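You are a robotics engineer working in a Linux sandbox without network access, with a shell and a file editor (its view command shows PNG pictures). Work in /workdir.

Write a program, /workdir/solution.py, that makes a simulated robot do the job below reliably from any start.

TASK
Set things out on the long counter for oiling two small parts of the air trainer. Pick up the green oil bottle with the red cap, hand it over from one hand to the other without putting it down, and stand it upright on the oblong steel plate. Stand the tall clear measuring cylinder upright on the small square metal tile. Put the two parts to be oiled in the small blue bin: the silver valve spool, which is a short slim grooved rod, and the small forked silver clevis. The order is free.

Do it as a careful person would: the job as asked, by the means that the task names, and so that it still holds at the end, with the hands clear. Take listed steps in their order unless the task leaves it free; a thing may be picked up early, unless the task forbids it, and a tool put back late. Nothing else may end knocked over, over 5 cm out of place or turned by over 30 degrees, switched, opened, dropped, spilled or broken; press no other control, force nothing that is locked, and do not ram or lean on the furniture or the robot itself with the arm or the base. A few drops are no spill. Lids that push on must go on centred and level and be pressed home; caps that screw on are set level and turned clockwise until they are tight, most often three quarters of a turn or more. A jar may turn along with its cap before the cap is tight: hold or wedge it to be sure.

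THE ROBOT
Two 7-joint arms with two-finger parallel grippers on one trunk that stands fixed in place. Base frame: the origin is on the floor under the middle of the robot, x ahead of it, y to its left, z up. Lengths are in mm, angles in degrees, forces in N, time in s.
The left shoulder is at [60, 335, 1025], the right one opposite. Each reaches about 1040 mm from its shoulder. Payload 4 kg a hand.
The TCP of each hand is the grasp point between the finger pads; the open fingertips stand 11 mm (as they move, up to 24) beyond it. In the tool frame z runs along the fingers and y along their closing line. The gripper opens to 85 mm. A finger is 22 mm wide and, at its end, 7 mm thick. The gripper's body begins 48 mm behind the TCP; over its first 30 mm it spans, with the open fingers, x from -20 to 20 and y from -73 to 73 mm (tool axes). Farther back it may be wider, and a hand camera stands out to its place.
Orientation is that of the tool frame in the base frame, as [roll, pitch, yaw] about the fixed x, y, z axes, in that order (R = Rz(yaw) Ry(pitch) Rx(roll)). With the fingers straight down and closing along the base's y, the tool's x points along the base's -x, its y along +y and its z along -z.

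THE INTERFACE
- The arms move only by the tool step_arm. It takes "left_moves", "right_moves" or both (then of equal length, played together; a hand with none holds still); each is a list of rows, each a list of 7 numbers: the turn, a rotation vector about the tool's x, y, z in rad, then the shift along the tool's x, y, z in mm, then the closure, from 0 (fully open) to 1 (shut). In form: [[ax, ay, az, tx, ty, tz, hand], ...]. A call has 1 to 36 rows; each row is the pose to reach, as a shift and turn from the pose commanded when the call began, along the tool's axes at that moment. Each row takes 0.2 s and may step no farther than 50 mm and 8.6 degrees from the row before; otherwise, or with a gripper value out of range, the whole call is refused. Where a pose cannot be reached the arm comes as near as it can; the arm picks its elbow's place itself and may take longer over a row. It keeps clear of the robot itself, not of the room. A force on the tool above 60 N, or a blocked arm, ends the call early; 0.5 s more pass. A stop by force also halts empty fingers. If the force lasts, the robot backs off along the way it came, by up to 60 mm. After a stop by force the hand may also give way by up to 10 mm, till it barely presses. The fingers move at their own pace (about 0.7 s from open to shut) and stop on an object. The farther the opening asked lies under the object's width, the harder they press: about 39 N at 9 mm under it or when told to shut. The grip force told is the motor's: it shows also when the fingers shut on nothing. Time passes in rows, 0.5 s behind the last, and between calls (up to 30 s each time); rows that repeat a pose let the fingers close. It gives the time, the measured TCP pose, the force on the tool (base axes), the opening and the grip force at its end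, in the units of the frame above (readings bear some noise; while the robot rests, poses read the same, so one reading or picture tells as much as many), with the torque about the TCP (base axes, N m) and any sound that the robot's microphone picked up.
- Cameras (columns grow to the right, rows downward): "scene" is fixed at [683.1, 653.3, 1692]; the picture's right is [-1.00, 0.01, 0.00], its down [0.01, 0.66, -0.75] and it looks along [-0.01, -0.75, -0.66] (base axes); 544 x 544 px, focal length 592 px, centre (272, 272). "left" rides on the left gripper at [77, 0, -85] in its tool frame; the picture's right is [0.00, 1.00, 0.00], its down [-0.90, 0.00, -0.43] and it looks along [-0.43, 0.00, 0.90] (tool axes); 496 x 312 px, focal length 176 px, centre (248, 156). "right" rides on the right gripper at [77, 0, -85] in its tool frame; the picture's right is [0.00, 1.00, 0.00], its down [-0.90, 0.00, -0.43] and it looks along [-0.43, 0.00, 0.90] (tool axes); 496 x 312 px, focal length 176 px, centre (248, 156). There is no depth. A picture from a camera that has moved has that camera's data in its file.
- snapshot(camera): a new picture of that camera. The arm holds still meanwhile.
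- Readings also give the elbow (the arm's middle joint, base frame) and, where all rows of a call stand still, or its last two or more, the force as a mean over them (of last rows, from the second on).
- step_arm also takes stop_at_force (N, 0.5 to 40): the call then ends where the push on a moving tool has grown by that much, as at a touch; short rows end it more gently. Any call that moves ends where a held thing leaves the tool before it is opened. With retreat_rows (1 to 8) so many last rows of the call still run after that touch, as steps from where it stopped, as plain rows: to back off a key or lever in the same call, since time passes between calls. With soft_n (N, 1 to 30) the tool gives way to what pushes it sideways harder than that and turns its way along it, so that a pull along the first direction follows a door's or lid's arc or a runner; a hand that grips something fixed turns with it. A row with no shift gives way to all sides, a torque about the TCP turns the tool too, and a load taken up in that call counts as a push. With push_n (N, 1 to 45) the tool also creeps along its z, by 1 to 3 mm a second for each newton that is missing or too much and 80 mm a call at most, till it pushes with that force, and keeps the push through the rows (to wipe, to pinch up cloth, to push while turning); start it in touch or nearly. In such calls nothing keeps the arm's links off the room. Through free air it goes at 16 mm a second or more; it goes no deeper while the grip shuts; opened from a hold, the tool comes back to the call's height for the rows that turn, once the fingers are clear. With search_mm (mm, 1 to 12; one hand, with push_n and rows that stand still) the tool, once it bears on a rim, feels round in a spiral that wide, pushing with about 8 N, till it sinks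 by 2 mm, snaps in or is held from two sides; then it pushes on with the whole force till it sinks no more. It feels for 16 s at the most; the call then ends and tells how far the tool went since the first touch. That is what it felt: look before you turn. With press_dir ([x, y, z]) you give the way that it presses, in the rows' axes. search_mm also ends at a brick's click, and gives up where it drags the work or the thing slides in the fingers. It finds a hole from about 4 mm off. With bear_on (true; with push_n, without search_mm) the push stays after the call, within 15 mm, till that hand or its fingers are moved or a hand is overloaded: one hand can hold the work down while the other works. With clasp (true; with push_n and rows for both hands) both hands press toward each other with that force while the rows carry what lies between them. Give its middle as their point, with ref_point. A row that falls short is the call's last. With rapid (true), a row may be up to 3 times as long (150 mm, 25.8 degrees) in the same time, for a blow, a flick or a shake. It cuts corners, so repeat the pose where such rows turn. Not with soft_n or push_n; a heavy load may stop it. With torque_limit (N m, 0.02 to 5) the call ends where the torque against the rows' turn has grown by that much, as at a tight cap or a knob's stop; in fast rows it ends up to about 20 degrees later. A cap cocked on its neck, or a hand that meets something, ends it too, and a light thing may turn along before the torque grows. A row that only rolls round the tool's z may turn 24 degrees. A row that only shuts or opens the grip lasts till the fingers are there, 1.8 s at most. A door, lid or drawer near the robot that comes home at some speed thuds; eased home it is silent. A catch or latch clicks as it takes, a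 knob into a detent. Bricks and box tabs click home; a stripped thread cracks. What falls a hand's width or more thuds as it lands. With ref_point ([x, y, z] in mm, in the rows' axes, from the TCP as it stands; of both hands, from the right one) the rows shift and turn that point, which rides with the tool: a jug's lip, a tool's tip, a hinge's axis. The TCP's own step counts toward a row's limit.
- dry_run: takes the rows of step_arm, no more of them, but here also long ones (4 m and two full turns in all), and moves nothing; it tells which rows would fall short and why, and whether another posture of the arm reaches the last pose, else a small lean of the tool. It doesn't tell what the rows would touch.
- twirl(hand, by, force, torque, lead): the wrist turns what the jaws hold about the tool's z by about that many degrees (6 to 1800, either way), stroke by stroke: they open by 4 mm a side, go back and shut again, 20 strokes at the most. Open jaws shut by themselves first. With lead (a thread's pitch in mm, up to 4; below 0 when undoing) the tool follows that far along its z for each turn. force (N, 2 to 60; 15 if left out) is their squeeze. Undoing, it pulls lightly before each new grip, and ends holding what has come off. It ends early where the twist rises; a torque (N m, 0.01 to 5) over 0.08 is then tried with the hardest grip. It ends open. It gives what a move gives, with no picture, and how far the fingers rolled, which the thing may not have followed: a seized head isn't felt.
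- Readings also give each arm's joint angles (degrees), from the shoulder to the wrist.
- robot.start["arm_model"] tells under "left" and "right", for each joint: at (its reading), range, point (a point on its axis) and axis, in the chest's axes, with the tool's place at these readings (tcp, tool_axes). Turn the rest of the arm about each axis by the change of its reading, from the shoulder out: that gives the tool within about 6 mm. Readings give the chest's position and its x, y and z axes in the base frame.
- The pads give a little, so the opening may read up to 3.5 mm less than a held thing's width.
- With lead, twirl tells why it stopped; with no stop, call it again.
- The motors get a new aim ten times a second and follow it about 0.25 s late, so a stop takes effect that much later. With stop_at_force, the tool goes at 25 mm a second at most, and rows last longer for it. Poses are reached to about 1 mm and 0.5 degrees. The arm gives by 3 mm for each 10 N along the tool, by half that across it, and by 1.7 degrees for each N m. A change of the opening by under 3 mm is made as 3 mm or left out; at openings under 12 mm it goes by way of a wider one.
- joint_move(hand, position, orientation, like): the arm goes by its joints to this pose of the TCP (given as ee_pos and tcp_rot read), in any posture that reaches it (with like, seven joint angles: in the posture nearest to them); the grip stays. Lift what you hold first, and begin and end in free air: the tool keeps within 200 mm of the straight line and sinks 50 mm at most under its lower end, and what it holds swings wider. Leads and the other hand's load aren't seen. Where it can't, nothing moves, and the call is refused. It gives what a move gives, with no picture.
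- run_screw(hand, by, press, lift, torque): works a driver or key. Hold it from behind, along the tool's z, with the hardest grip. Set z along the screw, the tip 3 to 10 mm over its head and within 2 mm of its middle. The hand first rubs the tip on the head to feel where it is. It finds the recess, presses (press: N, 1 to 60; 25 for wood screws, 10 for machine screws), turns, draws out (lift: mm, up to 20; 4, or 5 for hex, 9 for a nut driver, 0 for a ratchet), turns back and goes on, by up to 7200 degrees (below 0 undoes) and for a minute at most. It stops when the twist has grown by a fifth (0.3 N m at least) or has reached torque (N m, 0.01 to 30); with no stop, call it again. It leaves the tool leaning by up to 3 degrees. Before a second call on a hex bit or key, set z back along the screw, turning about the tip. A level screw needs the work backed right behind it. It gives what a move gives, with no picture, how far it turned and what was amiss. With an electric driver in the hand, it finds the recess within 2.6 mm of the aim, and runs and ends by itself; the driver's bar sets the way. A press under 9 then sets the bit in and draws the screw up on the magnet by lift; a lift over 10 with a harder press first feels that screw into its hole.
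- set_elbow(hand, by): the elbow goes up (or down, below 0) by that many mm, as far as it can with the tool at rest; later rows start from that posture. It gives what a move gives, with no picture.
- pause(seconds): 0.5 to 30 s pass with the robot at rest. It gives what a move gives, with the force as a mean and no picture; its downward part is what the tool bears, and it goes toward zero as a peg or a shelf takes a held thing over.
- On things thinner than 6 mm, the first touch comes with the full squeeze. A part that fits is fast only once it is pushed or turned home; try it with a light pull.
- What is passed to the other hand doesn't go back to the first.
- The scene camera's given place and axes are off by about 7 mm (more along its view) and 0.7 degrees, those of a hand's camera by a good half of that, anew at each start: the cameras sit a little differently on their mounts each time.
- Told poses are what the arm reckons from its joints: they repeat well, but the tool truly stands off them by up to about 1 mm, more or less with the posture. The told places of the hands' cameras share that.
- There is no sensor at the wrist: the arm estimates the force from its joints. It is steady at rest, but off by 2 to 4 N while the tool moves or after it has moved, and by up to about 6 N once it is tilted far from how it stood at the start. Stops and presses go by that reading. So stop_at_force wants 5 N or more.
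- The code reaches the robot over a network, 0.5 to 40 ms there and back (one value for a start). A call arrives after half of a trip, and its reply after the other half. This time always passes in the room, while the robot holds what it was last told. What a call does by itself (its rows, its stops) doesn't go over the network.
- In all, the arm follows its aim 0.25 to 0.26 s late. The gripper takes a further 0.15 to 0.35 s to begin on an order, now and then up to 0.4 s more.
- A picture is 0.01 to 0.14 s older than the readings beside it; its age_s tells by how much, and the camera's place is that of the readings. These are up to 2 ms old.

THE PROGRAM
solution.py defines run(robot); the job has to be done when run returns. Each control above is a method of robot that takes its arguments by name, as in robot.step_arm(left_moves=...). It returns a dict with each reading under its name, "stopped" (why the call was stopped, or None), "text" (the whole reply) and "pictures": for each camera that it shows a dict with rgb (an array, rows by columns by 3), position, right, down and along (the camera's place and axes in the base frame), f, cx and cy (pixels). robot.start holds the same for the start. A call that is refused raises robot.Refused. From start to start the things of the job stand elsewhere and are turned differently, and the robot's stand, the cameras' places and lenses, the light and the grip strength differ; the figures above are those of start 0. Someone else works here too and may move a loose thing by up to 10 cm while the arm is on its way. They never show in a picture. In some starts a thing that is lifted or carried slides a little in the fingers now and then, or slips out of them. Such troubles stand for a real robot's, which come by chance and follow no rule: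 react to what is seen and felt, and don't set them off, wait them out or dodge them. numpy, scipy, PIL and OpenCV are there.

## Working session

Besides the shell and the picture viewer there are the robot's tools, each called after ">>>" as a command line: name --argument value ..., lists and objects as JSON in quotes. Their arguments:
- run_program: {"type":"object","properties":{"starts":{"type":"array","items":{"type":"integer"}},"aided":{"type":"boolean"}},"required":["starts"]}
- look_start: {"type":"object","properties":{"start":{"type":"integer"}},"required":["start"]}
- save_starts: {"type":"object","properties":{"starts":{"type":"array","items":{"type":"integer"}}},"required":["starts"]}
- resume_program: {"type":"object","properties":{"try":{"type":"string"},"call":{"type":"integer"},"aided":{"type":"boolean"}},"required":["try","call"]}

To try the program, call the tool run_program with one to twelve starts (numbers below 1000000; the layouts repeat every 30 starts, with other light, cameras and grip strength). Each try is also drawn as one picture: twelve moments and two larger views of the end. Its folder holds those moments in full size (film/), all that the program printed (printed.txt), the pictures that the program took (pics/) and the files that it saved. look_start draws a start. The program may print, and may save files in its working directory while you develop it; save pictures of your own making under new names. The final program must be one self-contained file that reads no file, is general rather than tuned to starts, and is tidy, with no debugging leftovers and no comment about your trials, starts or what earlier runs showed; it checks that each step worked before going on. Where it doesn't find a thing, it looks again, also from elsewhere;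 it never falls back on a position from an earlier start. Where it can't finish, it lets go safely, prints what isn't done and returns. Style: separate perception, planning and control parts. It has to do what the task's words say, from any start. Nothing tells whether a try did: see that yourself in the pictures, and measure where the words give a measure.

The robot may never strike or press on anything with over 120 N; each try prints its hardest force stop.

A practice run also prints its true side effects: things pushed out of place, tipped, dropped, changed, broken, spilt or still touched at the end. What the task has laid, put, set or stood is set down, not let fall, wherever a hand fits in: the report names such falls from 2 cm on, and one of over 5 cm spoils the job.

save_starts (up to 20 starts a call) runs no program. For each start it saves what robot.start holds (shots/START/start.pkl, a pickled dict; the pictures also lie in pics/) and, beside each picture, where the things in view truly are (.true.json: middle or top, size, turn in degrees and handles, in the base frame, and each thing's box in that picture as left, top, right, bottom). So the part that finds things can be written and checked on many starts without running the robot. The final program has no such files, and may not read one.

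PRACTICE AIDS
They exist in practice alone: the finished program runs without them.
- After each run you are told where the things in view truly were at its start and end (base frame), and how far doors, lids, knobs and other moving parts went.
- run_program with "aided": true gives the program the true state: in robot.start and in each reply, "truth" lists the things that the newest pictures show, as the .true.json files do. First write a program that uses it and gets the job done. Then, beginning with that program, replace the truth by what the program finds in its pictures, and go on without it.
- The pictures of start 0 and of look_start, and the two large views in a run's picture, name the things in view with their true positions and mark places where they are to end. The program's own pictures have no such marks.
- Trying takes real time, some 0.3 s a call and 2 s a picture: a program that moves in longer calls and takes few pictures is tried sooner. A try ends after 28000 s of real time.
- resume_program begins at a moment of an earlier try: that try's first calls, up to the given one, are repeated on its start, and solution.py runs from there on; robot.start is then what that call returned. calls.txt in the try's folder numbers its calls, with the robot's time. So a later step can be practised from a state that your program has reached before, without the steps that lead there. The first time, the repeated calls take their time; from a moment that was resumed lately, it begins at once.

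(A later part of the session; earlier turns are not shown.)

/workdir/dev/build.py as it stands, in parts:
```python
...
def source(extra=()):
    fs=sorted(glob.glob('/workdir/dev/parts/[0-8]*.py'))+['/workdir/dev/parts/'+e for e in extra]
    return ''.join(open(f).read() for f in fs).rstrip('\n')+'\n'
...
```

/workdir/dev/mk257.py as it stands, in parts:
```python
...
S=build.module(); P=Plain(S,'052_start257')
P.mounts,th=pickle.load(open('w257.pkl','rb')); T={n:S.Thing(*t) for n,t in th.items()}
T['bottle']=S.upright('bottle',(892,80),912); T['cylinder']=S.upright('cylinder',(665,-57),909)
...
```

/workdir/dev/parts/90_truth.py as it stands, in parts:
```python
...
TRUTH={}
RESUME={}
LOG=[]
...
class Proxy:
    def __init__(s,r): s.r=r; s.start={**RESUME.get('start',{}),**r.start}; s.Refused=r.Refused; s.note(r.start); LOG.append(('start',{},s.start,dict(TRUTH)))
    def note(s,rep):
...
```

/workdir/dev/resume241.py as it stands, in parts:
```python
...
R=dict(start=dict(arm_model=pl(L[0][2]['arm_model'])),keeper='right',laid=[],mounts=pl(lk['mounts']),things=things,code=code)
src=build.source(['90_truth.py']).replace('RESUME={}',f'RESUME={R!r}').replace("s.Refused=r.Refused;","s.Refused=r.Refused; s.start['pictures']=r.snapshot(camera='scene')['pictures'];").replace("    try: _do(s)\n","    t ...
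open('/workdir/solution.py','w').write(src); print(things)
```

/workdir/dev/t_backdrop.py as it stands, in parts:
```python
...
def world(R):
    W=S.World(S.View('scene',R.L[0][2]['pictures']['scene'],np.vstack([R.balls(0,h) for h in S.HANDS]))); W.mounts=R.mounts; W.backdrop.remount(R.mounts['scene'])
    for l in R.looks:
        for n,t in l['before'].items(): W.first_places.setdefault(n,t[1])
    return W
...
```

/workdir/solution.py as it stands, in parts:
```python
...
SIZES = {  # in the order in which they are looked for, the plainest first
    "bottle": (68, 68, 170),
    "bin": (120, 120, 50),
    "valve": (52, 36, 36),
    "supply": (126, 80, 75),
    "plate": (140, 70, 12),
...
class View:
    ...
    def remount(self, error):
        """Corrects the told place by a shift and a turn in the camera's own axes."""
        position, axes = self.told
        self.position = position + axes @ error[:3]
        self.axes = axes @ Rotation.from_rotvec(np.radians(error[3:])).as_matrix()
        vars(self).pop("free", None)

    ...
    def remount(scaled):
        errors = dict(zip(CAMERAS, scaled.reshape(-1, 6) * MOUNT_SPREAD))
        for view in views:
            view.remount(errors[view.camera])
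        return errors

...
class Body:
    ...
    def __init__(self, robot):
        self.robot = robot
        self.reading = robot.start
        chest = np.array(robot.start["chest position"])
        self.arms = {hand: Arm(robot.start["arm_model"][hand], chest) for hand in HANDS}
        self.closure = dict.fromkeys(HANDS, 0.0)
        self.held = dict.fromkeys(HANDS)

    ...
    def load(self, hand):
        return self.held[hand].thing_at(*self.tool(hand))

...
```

>>> run_program --starts '[257,241,146,101,115]' --aided true

```text
start 257: the program ran to its end; ended at 309 s after 268 calls; force stops 0; side effects: none; picture: runs/054_start257/film.png
truly, at the start (base frame, mm): air tool oil can middle [878.0, -279.0, 985.0], turned -65.0 degrees; steel slide plate middle [894.0, 74.0, 906.0], turned 151.0 degrees; measuring cylinder middle [639.0, -152.0, 985.0], turned 99.0 degrees; polished metal tile middle [665.0, -61.0, 904.0], turned -68.0 degrees; valve spool middle [820.0, 370.0, 983.0], turned -90.0 degrees; bin blue top [461.0, 68.0, 903.0], turned 75.0 degrees; rod clevis middle [647.0, 66.0, 910.0], turned -88.0 degrees; parts bin middle [461.0, 68.0, 925.0], turned 75.0 degrees
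truly, at the end (base frame, mm): air tool oil can middle [896.0, 79.0, 997.0], turned 15.0 degrees; steel slide plate middle [894.0, 74.0, 906.0], turned 151.0 degrees; measuring cylinder middle [667.0, -60.0, 994.0], turned 95.0 degrees; polished metal tile middle [665.0, -61.0, 904.0], turned -68.0 degrees; valve spool middle [469.0, 95.0, 911.0], turned -15.0 degrees; bin blue top [461.0, 69.0, 903.0], turned 74.0 degrees; rod clevis middle [464.0, 53.0, 913.0], turned -60.0 degrees; counter reset button middle [703.0, 520.0, 1108.0], slid to -0.0 (shut 0.0, open 5.0); relay box stop button middle [703.0, 575.0, 1108.0], slid to -0.0 (shut 0.0, open 5.0); relay box start button middle [703.0, 630.0, 1108.0], slid to -0.0 (shut 0.0, open 5.0)
truly, parts that move: counter reset button slides from 0 (shut) to 5 (open) mm: -0 at the start, -0 to -0 on the way, -0 at the end; relay box stop button slides from 0 (shut) to 5 (open) mm: -0 at the start, -0 to -0 on the way, -0 at the end; relay box start button slides from 0 (shut) to 5 (open) mm: -0 at the start, -0 to -0 on the way, -0 at the end; shock absorber rod slides from 0 (shut) to 23 (open) mm: -0 at the start, -0 to -0 on the way, -0 at the end; relay box power switch turns from 0 (shut) to 90 (open) degrees: 0 at the start, 0 to 0 on the way, 0 at the end; air trainer valve lever turns from -28 (shut) to 28 (open) degrees: -28 at the start, -28 to -28 on the way, -28 at the end
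17 bottle r 14 
  call 100 release bottle true tilt 0 pitch 18
105 cylinder l 29 
  call 125 slid cylinder to 111
  call 125 LEANS cylinder pitch 32.0 -> 34.2 true tilt 2
  call 139 release cylinder true tilt 0 pitch 34
144 clevis l 26 
206 spool l 5 
calls 269 looks 55 cpu 106

start 241: the program ran to its end; ended at 346 s after 296 calls; force stops 0; side effects: none; picture: runs/054_start241/film.png
truly, at the start (base frame, mm): air tool oil can middle [774.0, -285.0, 985.0], turned -71.0 degrees; steel slide plate middle [883.0, -119.0, 906.0], turned 22.0 degrees; measuring cylinder middle [606.0, 44.0, 985.0], turned 35.0 degrees; polished metal tile middle [856.0, 67.0, 904.0], turned 80.0 degrees; valve spool middle [879.0, 320.0, 983.0], turned -90.0 degrees; bin blue top [719.0, 206.0, 903.0], turned -86.0 degrees; rod clevis middle [607.0, -262.0, 910.0], turned -138.0 degrees
truly, at the end (base frame, mm): air tool oil can middle [883.0, -118.0, 997.0], turned -142.0 degrees; steel slide plate middle [883.0, -119.0, 906.0], turned 22.0 degrees; measuring cylinder middle [857.0, 67.0, 994.0], turned 27.0 degrees; polished metal tile middle [856.0, 67.0, 904.0], turned 80.0 degrees; valve spool middle [707.0, 214.0, 911.0], turned -131.0 degrees; bin blue top [719.0, 205.0, 903.0], turned -86.0 degrees; rod clevis middle [732.0, 193.0, 913.0], turned -132.0 degrees; counter reset button middle [703.0, 470.0, 1108.0], slid to -0.0 (shut 0.0, open 5.0); relay box stop button middle [703.0, 525.0, 1108.0], slid to -0.0 (shut 0.0, open 5.0); relay box start button middle [703.0, 580.0, 1108.0], slid to -0.0 (shut 0.0, open 5.0)
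truly, parts that move: counter reset button slides from 0 (shut) to 5 (open) mm: -0 at the start, -0 to -0 on the way, -0 at the end; relay box stop button slides from 0 (shut) to 5 (open) mm: -0 at the start, -0 to -0 on the way, -0 at the end; relay box start button slides from 0 (shut) to 5 (open) mm: -0 at the start, -0 to -0 on the way, -0 at the end; relay box power switch turns from 0 (shut) to 90 (open) degrees: 0 at the start, 0 to 0 on the way, 0 at the end; fourth cupboard right door turns from 0 (shut) to 100 (open) degrees: 0 at the start, 0 to 0 on the way, 0 at the end
17 bottle l 7 
  call 109 release bottle true tilt 0 pitch 18
114 cylinder r 36 
  call 156 release cylinder true tilt 0 pitch 32
161 clevis l 16 
225 spool l 1 
calls 297 looks 61 cpu 125

start 146: the program ran to its end; ended at 381 s after 326 calls; force stops 0; side effects: none; picture: runs/054_start146/film.png
truly, at the start (base frame, mm): air tool oil can middle [627.0, -597.0, 985.0], turned -46.0 degrees; steel slide plate middle [689.0, -300.0, 906.0], turned 63.0 degrees; measuring cylinder middle [552.0, -145.0, 985.0], turned -134.0 degrees; polished metal tile middle [774.0, 37.0, 904.0], turned 89.0 degrees; valve spool middle [907.0, 270.0, 983.0], turned -90.0 degrees; bin blue top [648.0, 16.0, 903.0], turned 98.0 degrees; rod clevis middle [455.0, -79.0, 910.0], turned 52.0 degrees; parts bin middle [648.0, 16.0, 925.0], turned 98.0 degrees
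truly, at the end (base frame, mm): air tool oil can middle [690.0, -300.0, 997.0], turned 69.0 degrees; steel slide plate middle [689.0, -300.0, 906.0], turned 63.0 degrees; measuring cylinder middle [773.0, 37.0, 994.0], turned -113.0 degrees; polished metal tile middle [774.0, 37.0, 904.0], turned 89.0 degrees; valve spool middle [628.0, 11.0, 911.0], turned -84.0 degrees; bin blue top [648.0, 15.0, 903.0], turned 99.0 degrees; rod clevis middle [663.0, 21.0, 913.0], turned 53.0 degrees; relay box stop button middle [703.0, 475.0, 1108.0], slid to -0.0 (shut 0.0, open 5.0); relay box start button middle [703.0, 530.0, 1108.0], slid to -0.0 (shut 0.0, open 5.0); relay box power switch middle [709.0, 610.0, 1148.0], turned to 0.0 degrees (shut 0.0, open 90.0)
truly, parts that move: counter reset button slides from 0 (shut) to 5 (open) mm: -0 at the start, -0 to -0 on the way, -0 at the end; relay box power switch turns from 0 (shut) to 90 (open) degrees: 0 at the start, 0 to 0 on the way, 0 at the end; relay box stop button slides from 0 (shut) to 5 (open) mm: -0 at the start, -0 to -0 on the way, -0 at the end; relay box start button slides from 0 (shut) to 5 (open) mm: -0 at the start, -0 to -0 on the way, -0 at the end; air trainer valve lever turns from -28 (shut) to 28 (open) degrees: -28 at the start, -28 to -28 on the way, -28 at the end
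17 cylinder l 36 
  call 67 release cylinder true tilt 0 pitch 32
72 bottle r 8 
  call 172 release bottle true tilt 0 pitch 22
177 clevis r 34 
238 spool l -0 
calls 327 looks 67 cpu 136

start 101: the program ran to its end; ended at 308 s after 289 calls; force stops 0; side effects: none; picture: runs/054_start101/film.png
truly, at the start (base frame, mm): air tool oil can middle [698.0, -484.0, 985.0], turned 2.0 degrees; steel slide plate middle [888.0, 63.0, 906.0], turned 82.0 degrees; measuring cylinder middle [524.0, -334.0, 985.0], turned -85.0 degrees; polished metal tile middle [789.0, -173.0, 904.0], turned -141.0 degrees; valve spool middle [930.0, 320.0, 983.0], turned -90.0 degrees; bin blue top [662.0, 215.0, 903.0], turned -145.0 degrees; rod clevis middle [640.0, -135.0, 910.0], turned -47.0 degrees; parts bin middle [662.0, 215.0, 925.0], turned -145.0 degrees
truly, at the end (base frame, mm): air tool oil can middle [890.0, 63.0, 997.0], turned 74.0 degrees; steel slide plate middle [888.0, 63.0, 906.0], turned 82.0 degrees; measuring cylinder middle [790.0, -172.0, 994.0], turned -78.0 degrees; polished metal tile middle [789.0, -173.0, 904.0], turned -141.0 degrees; valve spool middle [643.0, 201.0, 911.0], turned -56.0 degrees; bin blue top [662.0, 215.0, 903.0], turned -145.0 degrees; rod clevis middle [677.0, 218.0, 913.0], turned -10.0 degrees
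truly, parts that move: counter reset button slides from 0 (shut) to 5 (open) mm: -0 at the start, -0 to -0 on the way, -0 at the end
17 bottle r 14 
  call 116 release bottle true tilt 0 pitch 18
121 cylinder l 36 
  call 167 release cylinder true tilt 0 pitch 32
172 clevis l 18 
234 spool l -4 
calls 290 looks 60 cpu 98

start 115: the program ran to its end; ended at 327 s after 310 calls; force stops 0; side effects: none; picture: runs/054_start115/film.png
truly, at the start (base frame, mm): air tool oil can middle [534.0, -395.0, 985.0], turned 69.0 degrees; steel slide plate middle [886.0, -221.0, 906.0], turned -129.0 degrees; measuring cylinder middle [583.0, -234.0, 985.0], turned 15.0 degrees; polished metal tile middle [855.0, -49.0, 904.0], turned -98.0 degrees; valve spool middle [875.0, 270.0, 983.0], turned -90.0 degrees; bin blue top [482.0, -80.0, 903.0], turned 71.0 degrees; rod clevis middle [700.0, -21.0, 910.0], turned -58.0 degrees; parts bin middle [482.0, -80.0, 925.0], turned 71.0 degrees
truly, at the end (base frame, mm): air tool oil can middle [885.0, -219.0, 997.0], turned 5.0 degrees; steel slide plate middle [886.0, -221.0, 906.0], turned -129.0 degrees; measuring cylinder middle [854.0, -49.0, 994.0], turned 14.0 degrees; polished metal tile middle [855.0, -49.0, 904.0], turned -98.0 degrees; valve spool middle [476.0, -82.0, 911.0], turned -64.0 degrees; bin blue top [482.0, -80.0, 903.0], turned 71.0 degrees; rod clevis middle [495.0, -73.0, 913.0], turned -64.0 degrees; counter reset button middle [703.0, 420.0, 1108.0], slid to -0.0 (shut 0.0, open 5.0); relay box stop button middle [703.0, 475.0, 1108.0], slid to -0.0 (shut 0.0, open 5.0); relay box start button middle [703.0, 530.0, 1108.0], slid to -0.0 (shut 0.0, open 5.0); relay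 box power switch middle [709.0, 610.0, 1148.0], turned to 0.0 degrees (shut 0.0, open 90.0)
truly, parts that move: counter reset button slides from 0 (shut) to 5 (open) mm: -0 at the start, -0 to -0 on the way, -0 at the end; relay box stop button slides from 0 (shut) to 5 (open) mm: -0 at the start, -0 to -0 on the way, -0 at the end; relay box start button slides from 0 (shut) to 5 (open) mm: -0 at the start, -0 to -0 on the way, -0 at the end; relay box power switch turns from 0 (shut) to 90 (open) degrees: 0 at the start, 0 to 0 on the way, 0 at the end; air trainer valve lever turns from -28 (shut) to 28 (open) degrees: -28 at the start, -28 to -28 on the way, -28 at the end
17 cylinder l 36 
  call 67 release cylinder true tilt 0 pitch 32
72 bottle l 19 
  call 168 release bottle true tilt 0 pitch 17
173 clevis r 21 
235 spool l 2 
calls 311 looks 65 cpu 108
```

```bash
cd /workdir/dev; cat > resume257.py <<'E'
import pickle,build,numpy as np
L=pickle.load(open('/workdir/runs/054_start257/log.pkl','rb')); mounts,th=pickle.load(open('w257.pkl','rb'))
def pl(x): return {k:pl(v) for k,v in x.items()} if isinstance(x,dict) else np.array(x).tolist()
things={n:(pl(t[1]),pl(t[2])) for n,t in th.items() if n!='spool'}
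things['bottle']=([892,80,997.],[0,0,1.]); things['cylinder']=([665,-57,994.],[0,0,1.]); things['bin'][0][:2]=447.,69.; things['clevis']=([452,55,913.],[.53,-.85,0.])
code="s.world.first_places={n:np.zeros(3) for n in SIZES}; s.giver='right'; s.world.backdrop.remount(s.world.mounts['scene'])"
R=dict(start=dict(arm_model=pl(L[0][2]['arm_model'])),keeper='left',laid=[],mounts=pl(mounts),things=things,code=code)
src=build.source(['90_truth.py']).replace('RESUME={}',f'RESUME={R!r}').replace("s.Refused=r.Refused;","s.Refused=r.Refused; s.start['pictures']=r.snapshot(camera='scene')['pictures'];")
open('/workdir/solution.py','w').write(src)
E
python3 resume257.py
```

```text
(no output)
```

>>> resume_program --try "052_start257" --call 292 --aided true

```text
start 257: the program ran to its end; ended at 428 s after 83 calls; force stops 0; side effects: none; picture: runs/055_start257/film.png
truly, at the start (base frame, mm): air tool oil can middle [878.0, -279.0, 985.0], turned -65.0 degrees; steel slide plate middle [894.0, 74.0, 906.0], turned 151.0 degrees; measuring cylinder middle [639.0, -152.0, 985.0], turned 99.0 degrees; polished metal tile middle [665.0, -61.0, 904.0], turned -68.0 degrees; valve spool middle [820.0, 370.0, 983.0], turned -90.0 degrees; bin blue top [461.0, 68.0, 903.0], turned 75.0 degrees; rod clevis middle [647.0, 66.0, 910.0], turned -88.0 degrees; parts bin middle [461.0, 68.0, 925.0], turned 75.0 degrees
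truly, at the end (base frame, mm): air tool oil can middle [892.0, 80.0, 997.0], turned 23.0 degrees; steel slide plate middle [894.0, 74.0, 906.0], turned 151.0 degrees; measuring cylinder middle [666.0, -59.0, 994.0], turned 98.0 degrees; polished metal tile middle [665.0, -61.0, 904.0], turned -68.0 degrees; valve spool middle [456.0, 100.0, 911.0], turned -15.0 degrees; bin blue top [447.0, 69.0, 903.0], turned 77.0 degrees; rod clevis middle [452.0, 55.0, 913.0], turned -58.0 degrees; counter reset button middle [703.0, 520.0, 1108.0], slid to -0.0 (shut 0.0, open 5.0); relay box stop button middle [703.0, 575.0, 1108.0], slid to -0.0 (shut 0.0, open 5.0); relay box start button middle [703.0, 630.0, 1108.0], slid to -0.0 (shut 0.0, open 5.0); parts bin middle [447.0, 69.0, 925.0], turned 77.0 degrees
truly, parts that move: relay box power switch turns from 0 (shut) to 90 (open) degrees: 0 at the start, 0 to 0 on the way, 0 at the end; air trainer valve lever turns from -28 (shut) to 28 (open) degrees: -28 at the start, -28 to -28 on the way, -28 at the end; counter reset button slides from 0 (shut) to 5 (open) mm: -0 at the start, -0 to -0 on the way, -0 at the end; relay box stop button slides from 0 (shut) to 5 (open) mm: -0 at the start, -0 to -0 on the way, -0 at the end; relay box start button slides from 0 (shut) to 5 (open) mm: -0 at the start, -0 to -0 on the way, -0 at the end
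21 spool l 3 
  call 37 WRONG spool [-7.6 -0.2  0. ] tilt 0
  call 78 WRONG spool [-4.1 -5.9  0. ] tilt 21
calls 83 looks 14 cpu 20
```

```bash
cd /workdir/dev; python3 build.py; cp ../solution.py final_v5.py; rm -rf parts_v5; cp -r parts parts_v5; python3 build.py 90_truth.py; df -h /workdir | tail -1
```

```text
/dev/vda        252G   42G   40G  51% /
```

>>> run_program --starts '[600,601,602,603,604,605,606,607,608,609,610,611]' --aided true

```text
start 600: the program ran to its end; ended at 326 s after 306 calls; force stops 0; side effects: none; picture: runs/056_start600/film.png
truly, at the start (base frame, mm): air tool oil can middle [477.0, -425.0, 985.0], turned 146.0 degrees; steel slide plate middle [858.0, -147.0, 906.0], turned -132.0 degrees; measuring cylinder middle [646.0, -442.0, 985.0], turned 151.0 degrees; polished metal tile middle [902.0, 62.0, 904.0], turned -130.0 degrees; valve spool middle [827.0, 270.0, 983.0], turned -90.0 degrees; bin blue top [473.0, 41.0, 903.0], turned 14.0 degrees; rod clevis middle [540.0, -170.0, 910.0], turned -34.0 degrees; parts bin middle [473.0, 41.0, 925.0], turned 14.0 degrees
truly, at the end (base frame, mm): air tool oil can middle [858.0, -146.0, 997.0], turned 114.0 degrees; steel slide plate middle [858.0, -147.0, 906.0], turned -132.0 degrees; measuring cylinder middle [902.0, 63.0, 994.0], turned 165.0 degrees; polished metal tile middle [902.0, 62.0, 904.0], turned -130.0 degrees; valve spool middle [437.0, 29.0, 911.0], turned -76.0 degrees; bin blue top [473.0, 41.0, 903.0], turned 14.0 degrees; rod clevis middle [487.0, 40.0, 913.0], turned -31.0 degrees; relay box stop button middle [703.0, 475.0, 1108.0], slid to -0.0 (shut 0.0, open 5.0); relay box start button middle [703.0, 530.0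, 1108.0], slid to -0.0 (shut 0.0, open 5.0)
truly, parts that move: counter reset button slides from 0 (shut) to 5 (open) mm: -0 at the start, -0 to -0 on the way, -0 at the end; relay box stop button slides from 0 (shut) to 5 (open) mm: -0 at the start, -0 to -0 on the way, -0 at the end; relay box start button slides from 0 (shut) to 5 (open) mm: -0 at the start, -0 to -0 on the way, -0 at the end; fourth cupboard right door turns from 0 (shut) to 100 (open) degrees: 0 at the start, 0 to 0 on the way, 0 at the end; fourth cupboard left door turns from 0 (shut) to 100 (open) degrees: 0 at the start, 0 to 0 on the way, 0 at the end
17 bottle l 18 
  call 112 release bottle true tilt 0 pitch 18
117 cylinder r 31 
  call 161 WRONG spool [ 1.  -7.1  0. ] tilt 0
  call 171 release cylinder true tilt 1 pitch 32
176 clevis l 25 
244 spool l 7 
  call 302 WRONG spool [11.5  5.1  0. ] tilt 67
calls 307 looks 64 cpu 101

start 601: the program ran to its end; ended at 313 s after 296 calls; force stops 0; side effects: none; picture: runs/056_start601/film.png
truly, at the start (base frame, mm): air tool oil can middle [774.0, -285.0, 985.0], turned -71.0 degrees; steel slide plate middle [883.0, -119.0, 906.0], turned 22.0 degrees; measuring cylinder middle [606.0, 44.0, 985.0], turned 35.0 degrees; polished metal tile middle [856.0, 67.0, 904.0], turned 80.0 degrees; valve spool middle [879.0, 320.0, 983.0], turned -90.0 degrees; rod clevis middle [607.0, -262.0, 910.0], turned -138.0 degrees; parts bin middle [719.0, 206.0, 925.0], turned -86.0 degrees
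truly, at the end (base frame, mm): air tool oil can middle [883.0, -119.0, 997.0], turned -143.0 degrees; steel slide plate middle [883.0, -119.0, 906.0], turned 22.0 degrees; measuring cylinder middle [855.0, 67.0, 994.0], turned 27.0 degrees; polished metal tile middle [856.0, 67.0, 904.0], turned 80.0 degrees; valve spool middle [708.0, 215.0, 911.0], turned -132.0 degrees; bin blue top [719.0, 206.0, 903.0], turned -86.0 degrees; rod clevis middle [732.0, 194.0, 913.0], turned -131.0 degrees; counter reset button middle [703.0, 470.0, 1108.0], slid to -0.0 (shut 0.0, open 5.0); relay box stop button middle [703.0, 525.0, 1108.0], slid to -0.0 (shut 0.0, open 5.0); relay box start button middle [703.0, 580.0, 1108.0], slid to -0.0 (shut 0.0, open 5.0)
truly, parts that move: counter reset button slides from 0 (shut) to 5 (open) mm: -0 at the start, -0 to -0 on the way, -0 at the end; relay box stop button slides from 0 (shut) to 5 (open) mm: -0 at the start, -0 to -0 on the way, -0 at the end; relay box start button slides from 0 (shut) to 5 (open) mm: -0 at the start, -0 to -0 on the way, -0 at the end; relay box power switch turns from 0 (shut) to 90 (open) degrees: 0 at the start, 0 to 0 on the way, 0 at the end; fourth cupboard right door turns from 0 (shut) to 100 (open) degrees: 0 at the start, 0 to 0 on the way, 0 at the end; air trainer valve lever turns from -28 (shut) to 28 (open) degrees: -28 at the start, -28 to -28 on the way, -28 at the end
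17 bottle l 7 
  call 109 release bottle true tilt 0 pitch 18
114 cylinder r 36 
  call 150 WRONG spool [-0.5 -7.2  0. ] tilt 0
  call 156 release cylinder true tilt 0 pitch 32
161 clevis l 16 
225 spool l 6 
calls 297 looks 61 cpu 105

start 602: the program ran to its end; ended at 619 s after 447 calls; force stops 0; side effects: none; picture: runs/056_start602/film.png
truly, at the start (base frame, mm): air tool oil can middle [857.0, -612.0, 985.0], turned 74.0 degrees; steel slide plate middle [945.0, -418.0, 906.0], turned 38.0 degrees; measuring cylinder middle [736.0, -249.0, 985.0], turned 36.0 degrees; polished metal tile middle [835.0, -234.0, 904.0], turned 58.0 degrees; valve spool middle [902.0, 270.0, 983.0], turned -90.0 degrees; bin blue top [649.0, 178.0, 903.0], turned 100.0 degrees; rod clevis middle [584.0, -103.0, 910.0], turned -122.0 degrees; parts bin middle [649.0, 178.0, 925.0], turned 100.0 degrees
truly, at the end (base frame, mm): air tool oil can middle [868.0, -380.0, 990.0], turned -15.0 degrees; steel slide plate middle [945.0, -418.0, 906.0], turned 38.0 degrees; measuring cylinder middle [835.0, -234.0, 994.0], turned 14.0 degrees; polished metal tile middle [835.0, -234.0, 904.0], turned 58.0 degrees; valve spool middle [643.0, 181.0, 911.0], turned -125.0 degrees; bin blue top [649.0, 178.0, 903.0], turned 100.0 degrees; rod clevis middle [662.0, 167.0, 913.0], turned -126.0 degrees; counter reset button middle [753.0, 420.0, 1108.0], slid to -0.0 (shut 0.0, open 5.0); relay box stop button middle [753.0, 475.0, 1108.0], slid to -0.0 (shut 0.0, open 5.0); relay box start button middle [753.0, 530.0, 1108.0], slid to -0.0 (shut 0.0, open 5.0)
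truly, parts that move: counter reset button slides from 0 (shut) to 5 (open) mm: -0 at the start, -0 to -0 on the way, -0 at the end; relay box stop button slides from 0 (shut) to 5 (open) mm: -0 at the start, -0 to -0 on the way, -0 at the end; relay box start button slides from 0 (shut) to 5 (open) mm: -0 at the start, -0 to -0 on the way, -0 at the end; shock absorber rod slides from 0 (shut) to 23 (open) mm: -0 at the start, -0 to -0 on the way, -0 at the end; fourth cupboard left door turns from 0 (shut) to 100 (open) degrees: 0 at the start, 0 to 0 on the way, 0 at the end
  NOT FOUND plate
35 bottle r 8 aside
  call 88 release bottle true tilt 0 pitch 32
93 bottle l 8 
  call 148 WRONG cylinder [ 6.5 -0.1  0. ] tilt 0
  call 182 moved plate [  16.2 -126.4    0. ]
  call 182 WRONG plate [  16.1 -126.6    0. ] tilt 0
Trying again: the right hand has no free way for the bottle.
Trying again: the right hand has no free way for the bottle.
Planning anew: the right hand has no free way for the bottle.
  call 200 moved plate [ 8.8 -5.5  0. ]
  call 200 WRONG plate [  23.5 -131.8    0. ] tilt 0
  call 200 release bottle true tilt 1 pitch 22
  call 205 moved plate [-24.8  28.1   0. ]
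  call 205 WRONG plate [  -1.2 -103.6    0. ] tilt 0
  call 205 WRONG bottle [ 13.  -13.3  -5. ] tilt 12
  find WRONG bottle [-5.9  7.6 -5. ]
227 cylinder r 23 
  call 232 WRONG bottle [-5.9  7.6 -5. ] tilt 12
  call 255 moved bottle [ 3.6 -9.   0. ]
  call 255 LEANS cylinder pitch 32.0 -> 31.2 true tilt 1
  call 265 release cylinder true tilt 1 pitch 31
270 clevis l 21 
338 spool l -3 
  find WRONG bottle [-5.5  7.1 -5. ]
  find WRONG bottle [-5.6  7.1 -5. ]
Not done: the bottle isn't known to be set out on or in the plate.
calls 448 looks 80 cpu 247

start 603: the program ran to its end; ended at 366 s after 302 calls; force stops 0; side effects: none; picture: runs/056_start603/film.png
truly, at the start (base frame, mm): air tool oil can middle [494.0, -510.0, 985.0], turned 101.0 degrees; steel slide plate middle [736.0, -282.0, 906.0], turned -66.0 degrees; measuring cylinder middle [694.0, -413.0, 985.0], turned 49.0 degrees; polished metal tile middle [871.0, -58.0, 904.0], turned -85.0 degrees; valve spool middle [780.0, 189.0, 983.0], turned -90.0 degrees; bin blue top [592.0, 115.0, 903.0], turned 20.0 degrees; rod clevis middle [543.0, -280.0, 910.0], turned -36.0 degrees; parts bin middle [592.0, 115.0, 925.0], turned 20.0 degrees; power supply box middle [776.0, 189.0, 937.0], turned -98.0 degrees
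truly, at the end (base frame, mm): air tool oil can middle [737.0, -283.0, 997.0], turned 99.0 degrees; steel slide plate middle [736.0, -282.0, 906.0], turned -66.0 degrees; measuring cylinder middle [871.0, -58.0, 994.0], turned 52.0 degrees; polished metal tile middle [871.0, -58.0, 904.0], turned -85.0 degrees; valve spool middle [566.0, 103.0, 911.0], turned -70.0 degrees; bin blue top [592.0, 115.0, 903.0], turned 20.0 degrees; rod clevis middle [608.0, 115.0, 913.0], turned -26.0 degrees; relay box stop button middle [703.0, 525.0, 1108.0], slid to -0.0 (shut 0.0, open 5.0); relay box start button middle [703.0, 580.0, 1108.0], slid to -0.0 (shut 0.0, open 5.0)
truly, parts that move: counter reset button slides from 0 (shut) to 5 (open) mm: -0 at the start, -0 to -0 on the way, -0 at the end; relay box stop button slides from 0 (shut) to 5 (open) mm: -0 at the start, -0 to -0 on the way, -0 at the end; relay box start button slides from 0 (shut) to 5 (open) mm: -0 at the start, -0 to -0 on the way, -0 at the end; shock absorber rod slides from 0 (shut) to 23 (open) mm: -0 at the start, -0 to -0 on the way, -0 at the end; air motor lever turns from -28 (shut) to 28 (open) degrees: 0 at the start, 0 to 0 on the way, 0 at the end; fourth cupboard right door turns from 0 (shut) to 100 (open) degrees: 0 at the start, 0 to 0 on the way, 0 at the end
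17 cylinder r 34 
  call 67 release cylinder true tilt 0 pitch 32
72 bottle l 6 
  call 167 release bottle true tilt 0 pitch 18
172 clevis l 24 
251 spool l -1 
calls 303 looks 61 cpu 138

start 604: the program ran to its end; ended at 413 s after 353 calls; force stops 0; side effects: none; picture: runs/056_start604/film.png
truly, at the start (base frame, mm): air tool oil can middle [563.0, -516.0, 985.0], turned 12.0 degrees; steel slide plate middle [765.0, -349.0, 906.0], turned 122.0 degrees; measuring cylinder middle [508.0, -18.0, 985.0], turned 150.0 degrees; polished metal tile middle [880.0, -7.0, 904.0], turned -112.0 degrees; valve spool middle [860.0, 320.0, 983.0], turned -90.0 degrees; bin blue top [639.0, 173.0, 903.0], turned 126.0 degrees; rod clevis middle [775.0, 77.0, 910.0], turned -100.0 degrees; parts bin middle [639.0, 173.0, 925.0], turned 126.0 degrees
truly, at the end (base frame, mm): air tool oil can middle [763.0, -350.0, 997.0], turned 21.0 degrees; steel slide plate middle [765.0, -349.0, 906.0], turned 122.0 degrees; measuring cylinder middle [878.0, -7.0, 994.0], turned 141.0 degrees; polished metal tile middle [880.0, -7.0, 904.0], turned -112.0 degrees; valve spool middle [621.0, 157.0, 911.0], turned -54.0 degrees; bin blue top [639.0, 173.0, 903.0], turned 126.0 degrees; rod clevis middle [640.0, 171.0, 913.0], turned -54.0 degrees; counter reset button middle [703.0, 470.0, 1108.0], slid to -0.0 (shut 0.0, open 5.0); relay box stop button middle [703.0, 525.0, 1108.0], slid to -0.0 (shut 0.0, open 5.0); relay box start button middle [703.0, 580.0, 1108.0], slid to -0.0 (shut 0.0, open 5.0)
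truly, parts that move: counter reset button slides from 0 (shut) to 5 (open) mm: -0 at the start, -0 to -0 on the way, -0 at the end; relay box stop button slides from 0 (shut) to 5 (open) mm: -0 at the start, -0 to -0 on the way, -0 at the end; relay box start button slides from 0 (shut) to 5 (open) mm: -0 at the start, -0 to -0 on the way, -0 at the end; relay box power switch turns from 0 (shut) to 90 (open) degrees: 0 at the start, 0 to 0 on the way, 0 at the end
17 bottle l -3 
  call 104 release bottle true tilt 0 pitch 18
109 cylinder l 32 
  call 160 release cylinder true tilt 0 pitch 32
165 clevis l 19 
  call 182 moved clevis [-69.4 -32.2   0. ]
Planning anew: the clevis isn't where it was.
186 clevis l 22 
  call 203 step_arm stopped in row 6 (left hand): the held thing left the tool; the commanded pose is now the 
Planning anew: the left hand has no hold of the clevis.
228 clevis l 12 
298 spool l 4 
calls 354 looks 68 cpu 114

start 605: the program ran to its end; ended at 330 s after 304 calls; force stops 0; side effects: none; picture: runs/056_start605/film.png
truly, at the start (base frame, mm): air tool oil can middle [481.0, -211.0, 985.0], turned 128.0 degrees; steel slide plate middle [821.0, -142.0, 906.0], turned -23.0 degrees; measuring cylinder middle [640.0, -366.0, 985.0], turned 56.0 degrees; polished metal tile middle [832.0, 184.0, 904.0], turned -128.0 degrees; valve spool middle [832.0, 370.0, 983.0], turned -90.0 degrees; bin blue top [620.0, 130.0, 903.0], turned 175.0 degrees; rod clevis middle [463.0, 76.0, 910.0], turned -169.0 degrees; parts bin middle [620.0, 130.0, 925.0], turned 175.0 degrees
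truly, at the end (base frame, mm): air tool oil can middle [819.0, -143.0, 997.0], turned 13.0 degrees; steel slide plate middle [821.0, -142.0, 906.0], turned -23.0 degrees; measuring cylinder middle [832.0, 184.0, 994.0], turned 96.0 degrees; polished metal tile middle [832.0, 184.0, 904.0], turned -128.0 degrees; valve spool middle [643.0, 127.0, 911.0], turned -95.0 degrees; bin blue top [620.0, 130.0, 903.0], turned 175.0 degrees; rod clevis middle [605.0, 127.0, 913.0], turned -140.0 degrees; counter reset button middle [703.0, 520.0, 1108.0], slid to -0.0 (shut 0.0, open 5.0); relay box stop button middle [703.0, 575.0, 1108.0], slid to -0.0 (shut 0.0, open 5.0); relay box start button middle [703.0, 630.0, 1108.0], slid to -0.0 (shut 0.0, open 5.0)
truly, parts that move: counter reset button slides from 0 (shut) to 5 (open) mm: -0 at the start, -0 to -0 on the way, -0 at the end; relay box stop button slides from 0 (shut) to 5 (open) mm: -0 at the start, -0 to -0 on the way, -0 at the end; relay box start button slides from 0 (shut) to 5 (open) mm: -0 at the start, -0 to -0 on the way, -0 at the end
17 bottle l 18 
  call 105 release bottle true tilt 0 pitch 18
110 cylinder l 36 
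  call 171 release cylinder true tilt 0 pitch 32
176 clevis l 18 
242 spool l 1 
calls 305 looks 63 cpu 108

start 606: the program ran to its end; ended at 411 s after 382 calls; force stops 0; side effects: none; picture: runs/056_start606/film.png
truly, at the start (base frame, mm): air tool oil can middle [545.0, -572.0, 985.0], turned -22.0 degrees; steel slide plate middle [701.0, -252.0, 906.0], turned 170.0 degrees; measuring cylinder middle [475.0, -455.0, 985.0], turned 160.0 degrees; polished metal tile middle [867.0, -40.0, 904.0], turned -99.0 degrees; valve spool middle [780.0, 217.0, 983.0], turned -90.0 degrees; bin blue top [499.0, -129.0, 903.0], turned 101.0 degrees; rod clevis middle [468.0, -8.0, 910.0], turned -74.0 degrees; parts bin middle [499.0, -129.0, 925.0], turned 101.0 degrees
truly, at the end (base frame, mm): air tool oil can middle [699.0, -251.0, 997.0], turned -175.0 degrees; steel slide plate middle [701.0, -252.0, 906.0], turned 170.0 degrees; measuring cylinder middle [867.0, -40.0, 994.0], turned -168.0 degrees; polished metal tile middle [867.0, -40.0, 904.0], turned -99.0 degrees; valve spool middle [481.0, -133.0, 911.0], turned 101.0 degrees; bin blue top [499.0, -129.0, 903.0], turned 101.0 degrees; rod clevis middle [496.0, -118.0, 913.0], turned -79.0 degrees; counter reset button middle [703.0, 470.0, 1108.0], slid to -0.0 (shut 0.0, open 5.0); relay box stop button middle [703.0, 525.0, 1108.0], slid to -0.0 (shut 0.0, open 5.0); relay box start button middle [703.0, 580.0, 1108.0], slid to -0.0 (shut 0.0, open 5.0)
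truly, parts that move: counter reset button slides from 0 (shut) to 5 (open) mm: -0 at the start, -0 to -0 on the way, -0 at the end; relay box stop button slides from 0 (shut) to 5 (open) mm: -0 at the start, -0 to -0 on the way, -0 at the end; relay box start button slides from 0 (shut) to 5 (open) mm: -0 at the start, -0 to -0 on the way, -0 at the end; fourth cupboard right door turns from 0 (shut) to 100 (open) degrees: 0 at the start, 0 to 0 on the way, 0 at the end
17 cylinder l 36 
  call 45 slid cylinder to 122
  call 79 release cylinder true tilt 1 pitch 32
84 bottle r 11 
  call 113 slid bottle to 141
Planning anew: the load has slid too far in the right hand.
  call 117 release bottle true tilt 1 pitch 22
125 bottle r 41 
  call 214 release bottle true tilt 0 pitch 22
219 clevis r 21 
  call 235 moved clevis [78.  43.2  0. ]
Planning anew: the clevis isn't where it was.
239 clevis r 21 
300 spool l -1 
  call 378 WRONG spool [-6.5 -1.   0. ] tilt 16
calls 383 looks 81 cpu 121

start 607: the program ran to its end; ended at 314 s after 313 calls; force stops 0; side effects: none; picture: runs/056_start607/film.png
truly, at the start (base frame, mm): air tool oil can middle [710.0, -389.0, 985.0], turned 22.0 degrees; steel slide plate middle [699.0, -172.0, 906.0], turned 85.0 degrees; measuring cylinder middle [452.0, -401.0, 985.0], turned 15.0 degrees; polished metal tile middle [599.0, -185.0, 904.0], turned -87.0 degrees; valve spool middle [670.0, 320.0, 983.0], turned -90.0 degrees; bin blue top [476.0, -3.0, 903.0], turned -99.0 degrees; rod clevis middle [563.0, 104.0, 910.0], turned 53.0 degrees; parts bin middle [476.0, -3.0, 925.0], turned -99.0 degrees; power supply box middle [666.0, 321.0, 937.0], turned -98.0 degrees
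truly, at the end (base frame, mm): air tool oil can middle [701.0, -173.0, 997.0], turned 123.0 degrees; steel slide plate middle [699.0, -172.0, 906.0], turned 85.0 degrees; measuring cylinder middle [600.0, -185.0, 994.0], turned 41.0 degrees; polished metal tile middle [599.0, -185.0, 904.0], turned -86.0 degrees; valve spool middle [488.0, -17.0, 911.0], turned -145.0 degrees; bin blue top [476.0, -3.0, 903.0], turned -99.0 degrees; rod clevis middle [463.0, 9.0, 913.0], turned 37.0 degrees; relay box stop button middle [703.0, 525.0, 1108.0], slid to -0.0 (shut 0.0, open 5.0); relay box start button middle [703.0, 580.0, 1108.0], slid to -0.0 (shut 0.0, open 5.0); power supply box middle [666.0, 321.0, 937.0], turned -98.0 degrees; valve body middle [670.0, -480.0, 917.0], turned -90.0 degrees
truly, parts that move: counter reset button slides from 0 (shut) to 5 (open) mm: -0 at the start, -0 to -0 on the way, -0 at the end; relay box stop button slides from 0 (shut) to 5 (open) mm: -0 at the start, -0 to -0 on the way, -0 at the end; relay box start button slides from 0 (shut) to 5 (open) mm: -0 at the start, -0 to -0 on the way, -0 at the end
17 bottle r 17 
  call 101 release bottle true tilt 0 pitch 17
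106 cylinder l 34 
  call 148 release cylinder true tilt 0 pitch 32
153 clevis l 12 
219 spool l 17 
calls 314 looks 66 cpu 108

start 608: the program ran to its end; ended at 370 s after 342 calls; force stops 0; side effects: none; picture: runs/056_start608/film.png
truly, at the start (base frame, mm): air tool oil can middle [516.0, -622.0, 985.0], turned 129.0 degrees; steel slide plate middle [829.0, -177.0, 906.0], turned -115.0 degrees; measuring cylinder middle [720.0, -420.0, 985.0], turned 112.0 degrees; polished metal tile middle [685.0, -150.0, 904.0], turned 104.0 degrees; valve spool middle [830.0, 203.0, 983.0], turned -90.0 degrees; bin blue top [536.0, -64.0, 903.0], turned 87.0 degrees; rod clevis middle [758.0, -35.0, 910.0], turned -57.0 degrees; parts bin middle [536.0, -64.0, 925.0], turned 87.0 degrees
truly, at the end (base frame, mm): air tool oil can middle [830.0, -177.0, 997.0], turned -56.0 degrees; steel slide plate middle [829.0, -177.0, 906.0], turned -115.0 degrees; measuring cylinder middle [685.0, -149.0, 994.0], turned 145.0 degrees; polished metal tile middle [685.0, -150.0, 904.0], turned 104.0 degrees; valve spool middle [528.0, -71.0, 911.0], turned -49.0 degrees; bin blue top [536.0, -64.0, 903.0], turned 87.0 degrees; rod clevis middle [548.0, -54.0, 913.0], turned -48.0 degrees
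truly, parts that move: counter reset button slides from 0 (shut) to 5 (open) mm: -0 at the start, -0 to -0 on the way, -0 at the end; fifth cupboard left door turns from 0 (shut) to 100 (open) degrees: 0 at the start, 0 to 0 on the way, 0 at the end; relay box stop button slides from 0 (shut) to 5 (open) mm: -0 at the start, -0 to -0 on the way, -0 at the end
17 bottle r -2 
  call 123 WRONG bottle [-0.6  0.4  7.6] tilt 0
  call 127 release bottle true tilt 0 pitch 22
132 clevis r 21 
200 cylinder r 36 
  call 224 slid cylinder to 145
Planning anew: the load has slid too far in the right hand.
  call 228 release cylinder true tilt 1 pitch 32
236 cylinder r 36 
  call 269 release cylinder true tilt 0 pitch 32
274 spool l -2 
calls 343 looks 72 cpu 131

start 609: the program ran to its end; ended at 318 s after 279 calls; force stops 0; side effects: none; picture: runs/056_start609/film.png
truly, at the start (base frame, mm): air tool oil can middle [633.0, -407.0, 985.0], turned 45.0 degrees; steel slide plate middle [897.0, -154.0, 906.0], turned 149.0 degrees; measuring cylinder middle [503.0, -158.0, 985.0], turned 126.0 degrees; polished metal tile middle [636.0, -3.0, 904.0], turned -132.0 degrees; valve spool middle [707.0, 320.0, 983.0], turned -90.0 degrees; bin blue top [572.0, 153.0, 903.0], turned -96.0 degrees; rod clevis middle [540.0, -27.0, 910.0], turned 20.0 degrees; parts bin middle [572.0, 153.0, 925.0], turned -96.0 degrees; power supply box middle [703.0, 320.0, 937.0], turned -98.0 degrees
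truly, at the end (base frame, mm): air tool oil can middle [897.0, -154.0, 997.0], turned -25.0 degrees; steel slide plate middle [897.0, -154.0, 906.0], turned 149.0 degrees; measuring cylinder middle [637.0, -3.0, 994.0], turned 144.0 degrees; polished metal tile middle [636.0, -3.0, 904.0], turned -132.0 degrees; valve spool middle [568.0, 128.0, 911.0], turned -7.0 degrees; bin blue top [572.0, 153.0, 903.0], turned -96.0 degrees; rod clevis middle [577.0, 167.0, 913.0], turned 39.0 degrees; relay box stop button middle [703.0, 525.0, 1108.0], slid to -0.0 (shut 0.0, open 5.0); relay box start button middle [703.0, 580.0, 1108.0], slid to -0.0 (shut 0.0, open 5.0); parts bin middle [572.0, 153.0, 925.0], turned -96.0 degrees
truly, parts that move: relay box stop button slides from 0 (shut) to 5 (open) mm: -0 at the start, -0 to -0 on the way, -0 at the end; relay box start button slides from 0 (shut) to 5 (open) mm: -0 at the start, -0 to -0 on the way, -0 at the end; fourth cupboard left door turns from 0 (shut) to 100 (open) degrees: 0 at the start, 0 to 0 on the way, 0 at the end; counter reset button slides from 0 (shut) to 5 (open) mm: -0 at the start, -0 to -0 on the way, -0 at the end
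17 clevis l 23 
75 cylinder l 36 
  call 113 release cylinder true tilt 0 pitch 32
118 bottle l 9 
  call 143 slid bottle to 108
  call 211 release bottle true tilt 0 pitch 22
216 spool l 5 
calls 280 looks 57 cpu 105

start 610: the program ran to its end; ended at 363 s after 332 calls; force stops 0; side effects: none; picture: runs/056_start610/film.png
truly, at the start (base frame, mm): air tool oil can middle [794.0, -535.0, 985.0], turned -152.0 degrees; steel slide plate middle [833.0, -169.0, 906.0], turned 12.0 degrees; measuring cylinder middle [552.0, -162.0, 985.0], turned 170.0 degrees; polished metal tile middle [696.0, -79.0, 904.0], turned -93.0 degrees; valve spool middle [880.0, 270.0, 983.0], turned -90.0 degrees; bin blue top [584.0, 86.0, 903.0], turned 157.0 degrees; rod clevis middle [707.0, -318.0, 910.0], turned -28.0 degrees; parts bin middle [584.0, 86.0, 925.0], turned 157.0 degrees
truly, at the end (base frame, mm): air tool oil can middle [831.0, -171.0, 997.0], turned -81.0 degrees; steel slide plate middle [833.0, -169.0, 906.0], turned 12.0 degrees; measuring cylinder middle [695.0, -81.0, 994.0], turned -178.0 degrees; polished metal tile middle [696.0, -79.0, 904.0], turned -93.0 degrees; valve spool middle [576.0, 81.0, 911.0], turned -68.0 degrees; bin blue top [584.0, 86.0, 903.0], turned 157.0 degrees; rod clevis middle [599.0, 92.0, 913.0], turned -68.0 degrees; counter reset button middle [703.0, 420.0, 1108.0], slid to -0.0 (shut 0.0, open 5.0); relay box stop button middle [703.0, 475.0, 1108.0], slid to -0.0 (shut 0.0, open 5.0); relay box start button middle [703.0, 530.0, 1108.0], slid to -0.0 (shut 0.0, open 5.0)
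truly, parts that move: counter reset button slides from 0 (shut) to 5 (open) mm: -0 at the start, -0 to -0 on the way, -0 at the end; relay box stop button slides from 0 (shut) to 5 (open) mm: -0 at the start, -0 to -0 on the way, -0 at the end; relay box start button slides from 0 (shut) to 5 (open) mm: -0 at the start, -0 to -0 on the way, -0 at the end; relay box power switch turns from 0 (shut) to 90 (open) degrees: 0 at the start, 0 to 0 on the way, 0 at the end
17 bottle r 2 
  call 48 slid bottle to 89
  call 76 slid bottle to 141
Planning anew: the load has slid too far in the right hand.
  call 80 release bottle true tilt 2 pitch 18
88 bottle r 24 
  call 147 release bottle true tilt 0 pitch 22
152 cylinder l 36 
  call 194 release cylinder true tilt 0 pitch 32
199 clevis r 22 
263 spool l -2 
calls 333 looks 69 cpu 121

start 611: the program ran to its end; ended at 371 s after 333 calls; force stops 0; side effects: none; picture: runs/056_start611/film.png
truly, at the start (base frame, mm): air tool oil can middle [698.0, -484.0, 985.0], turned 2.0 degrees; steel slide plate middle [888.0, 63.0, 906.0], turned 82.0 degrees; measuring cylinder middle [524.0, -334.0, 985.0], turned -85.0 degrees; polished metal tile middle [789.0, -173.0, 904.0], turned -141.0 degrees; valve spool middle [930.0, 320.0, 983.0], turned -90.0 degrees; bin blue top [662.0, 215.0, 903.0], turned -145.0 degrees; rod clevis middle [640.0, -135.0, 910.0], turned -47.0 degrees; parts bin middle [662.0, 215.0, 925.0], turned -145.0 degrees
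truly, at the end (base frame, mm): air tool oil can middle [888.0, 62.0, 997.0], turned 105.0 degrees; steel slide plate middle [888.0, 63.0, 906.0], turned 82.0 degrees; measuring cylinder middle [788.0, -172.0, 994.0], turned -80.0 degrees; polished metal tile middle [789.0, -173.0, 904.0], turned -141.0 degrees; valve spool middle [639.0, 200.0, 911.0], turned -53.0 degrees; bin blue top [662.0, 215.0, 903.0], turned -145.0 degrees; rod clevis middle [675.0, 219.0, 913.0], turned -9.0 degrees
truly, parts that move: counter reset button slides from 0 (shut) to 5 (open) mm: -0 at the start, -0 to -0 on the way, -0 at the end; relay box stop button slides from 0 (shut) to 5 (open) mm: -0 at the start, -0 to -0 on the way, -0 at the end; relay box start button slides from 0 (shut) to 5 (open) mm: -0 at the start, -0 to -0 on the way, -0 at the end
17 cylinder l 36 
  call 63 release cylinder true tilt 0 pitch 32
68 bottle r 15 
  call 157 release bottle true tilt 0 pitch 18
162 clevis l 18 
  call 183 step_arm stopped in row 9 (left hand): the held thing left the tool; the commanded pose is now the 
Planning anew: the left hand has no hold of the clevis.
208 clevis l 18 
278 spool l -3 
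calls 334 looks 64 cpu 108
```

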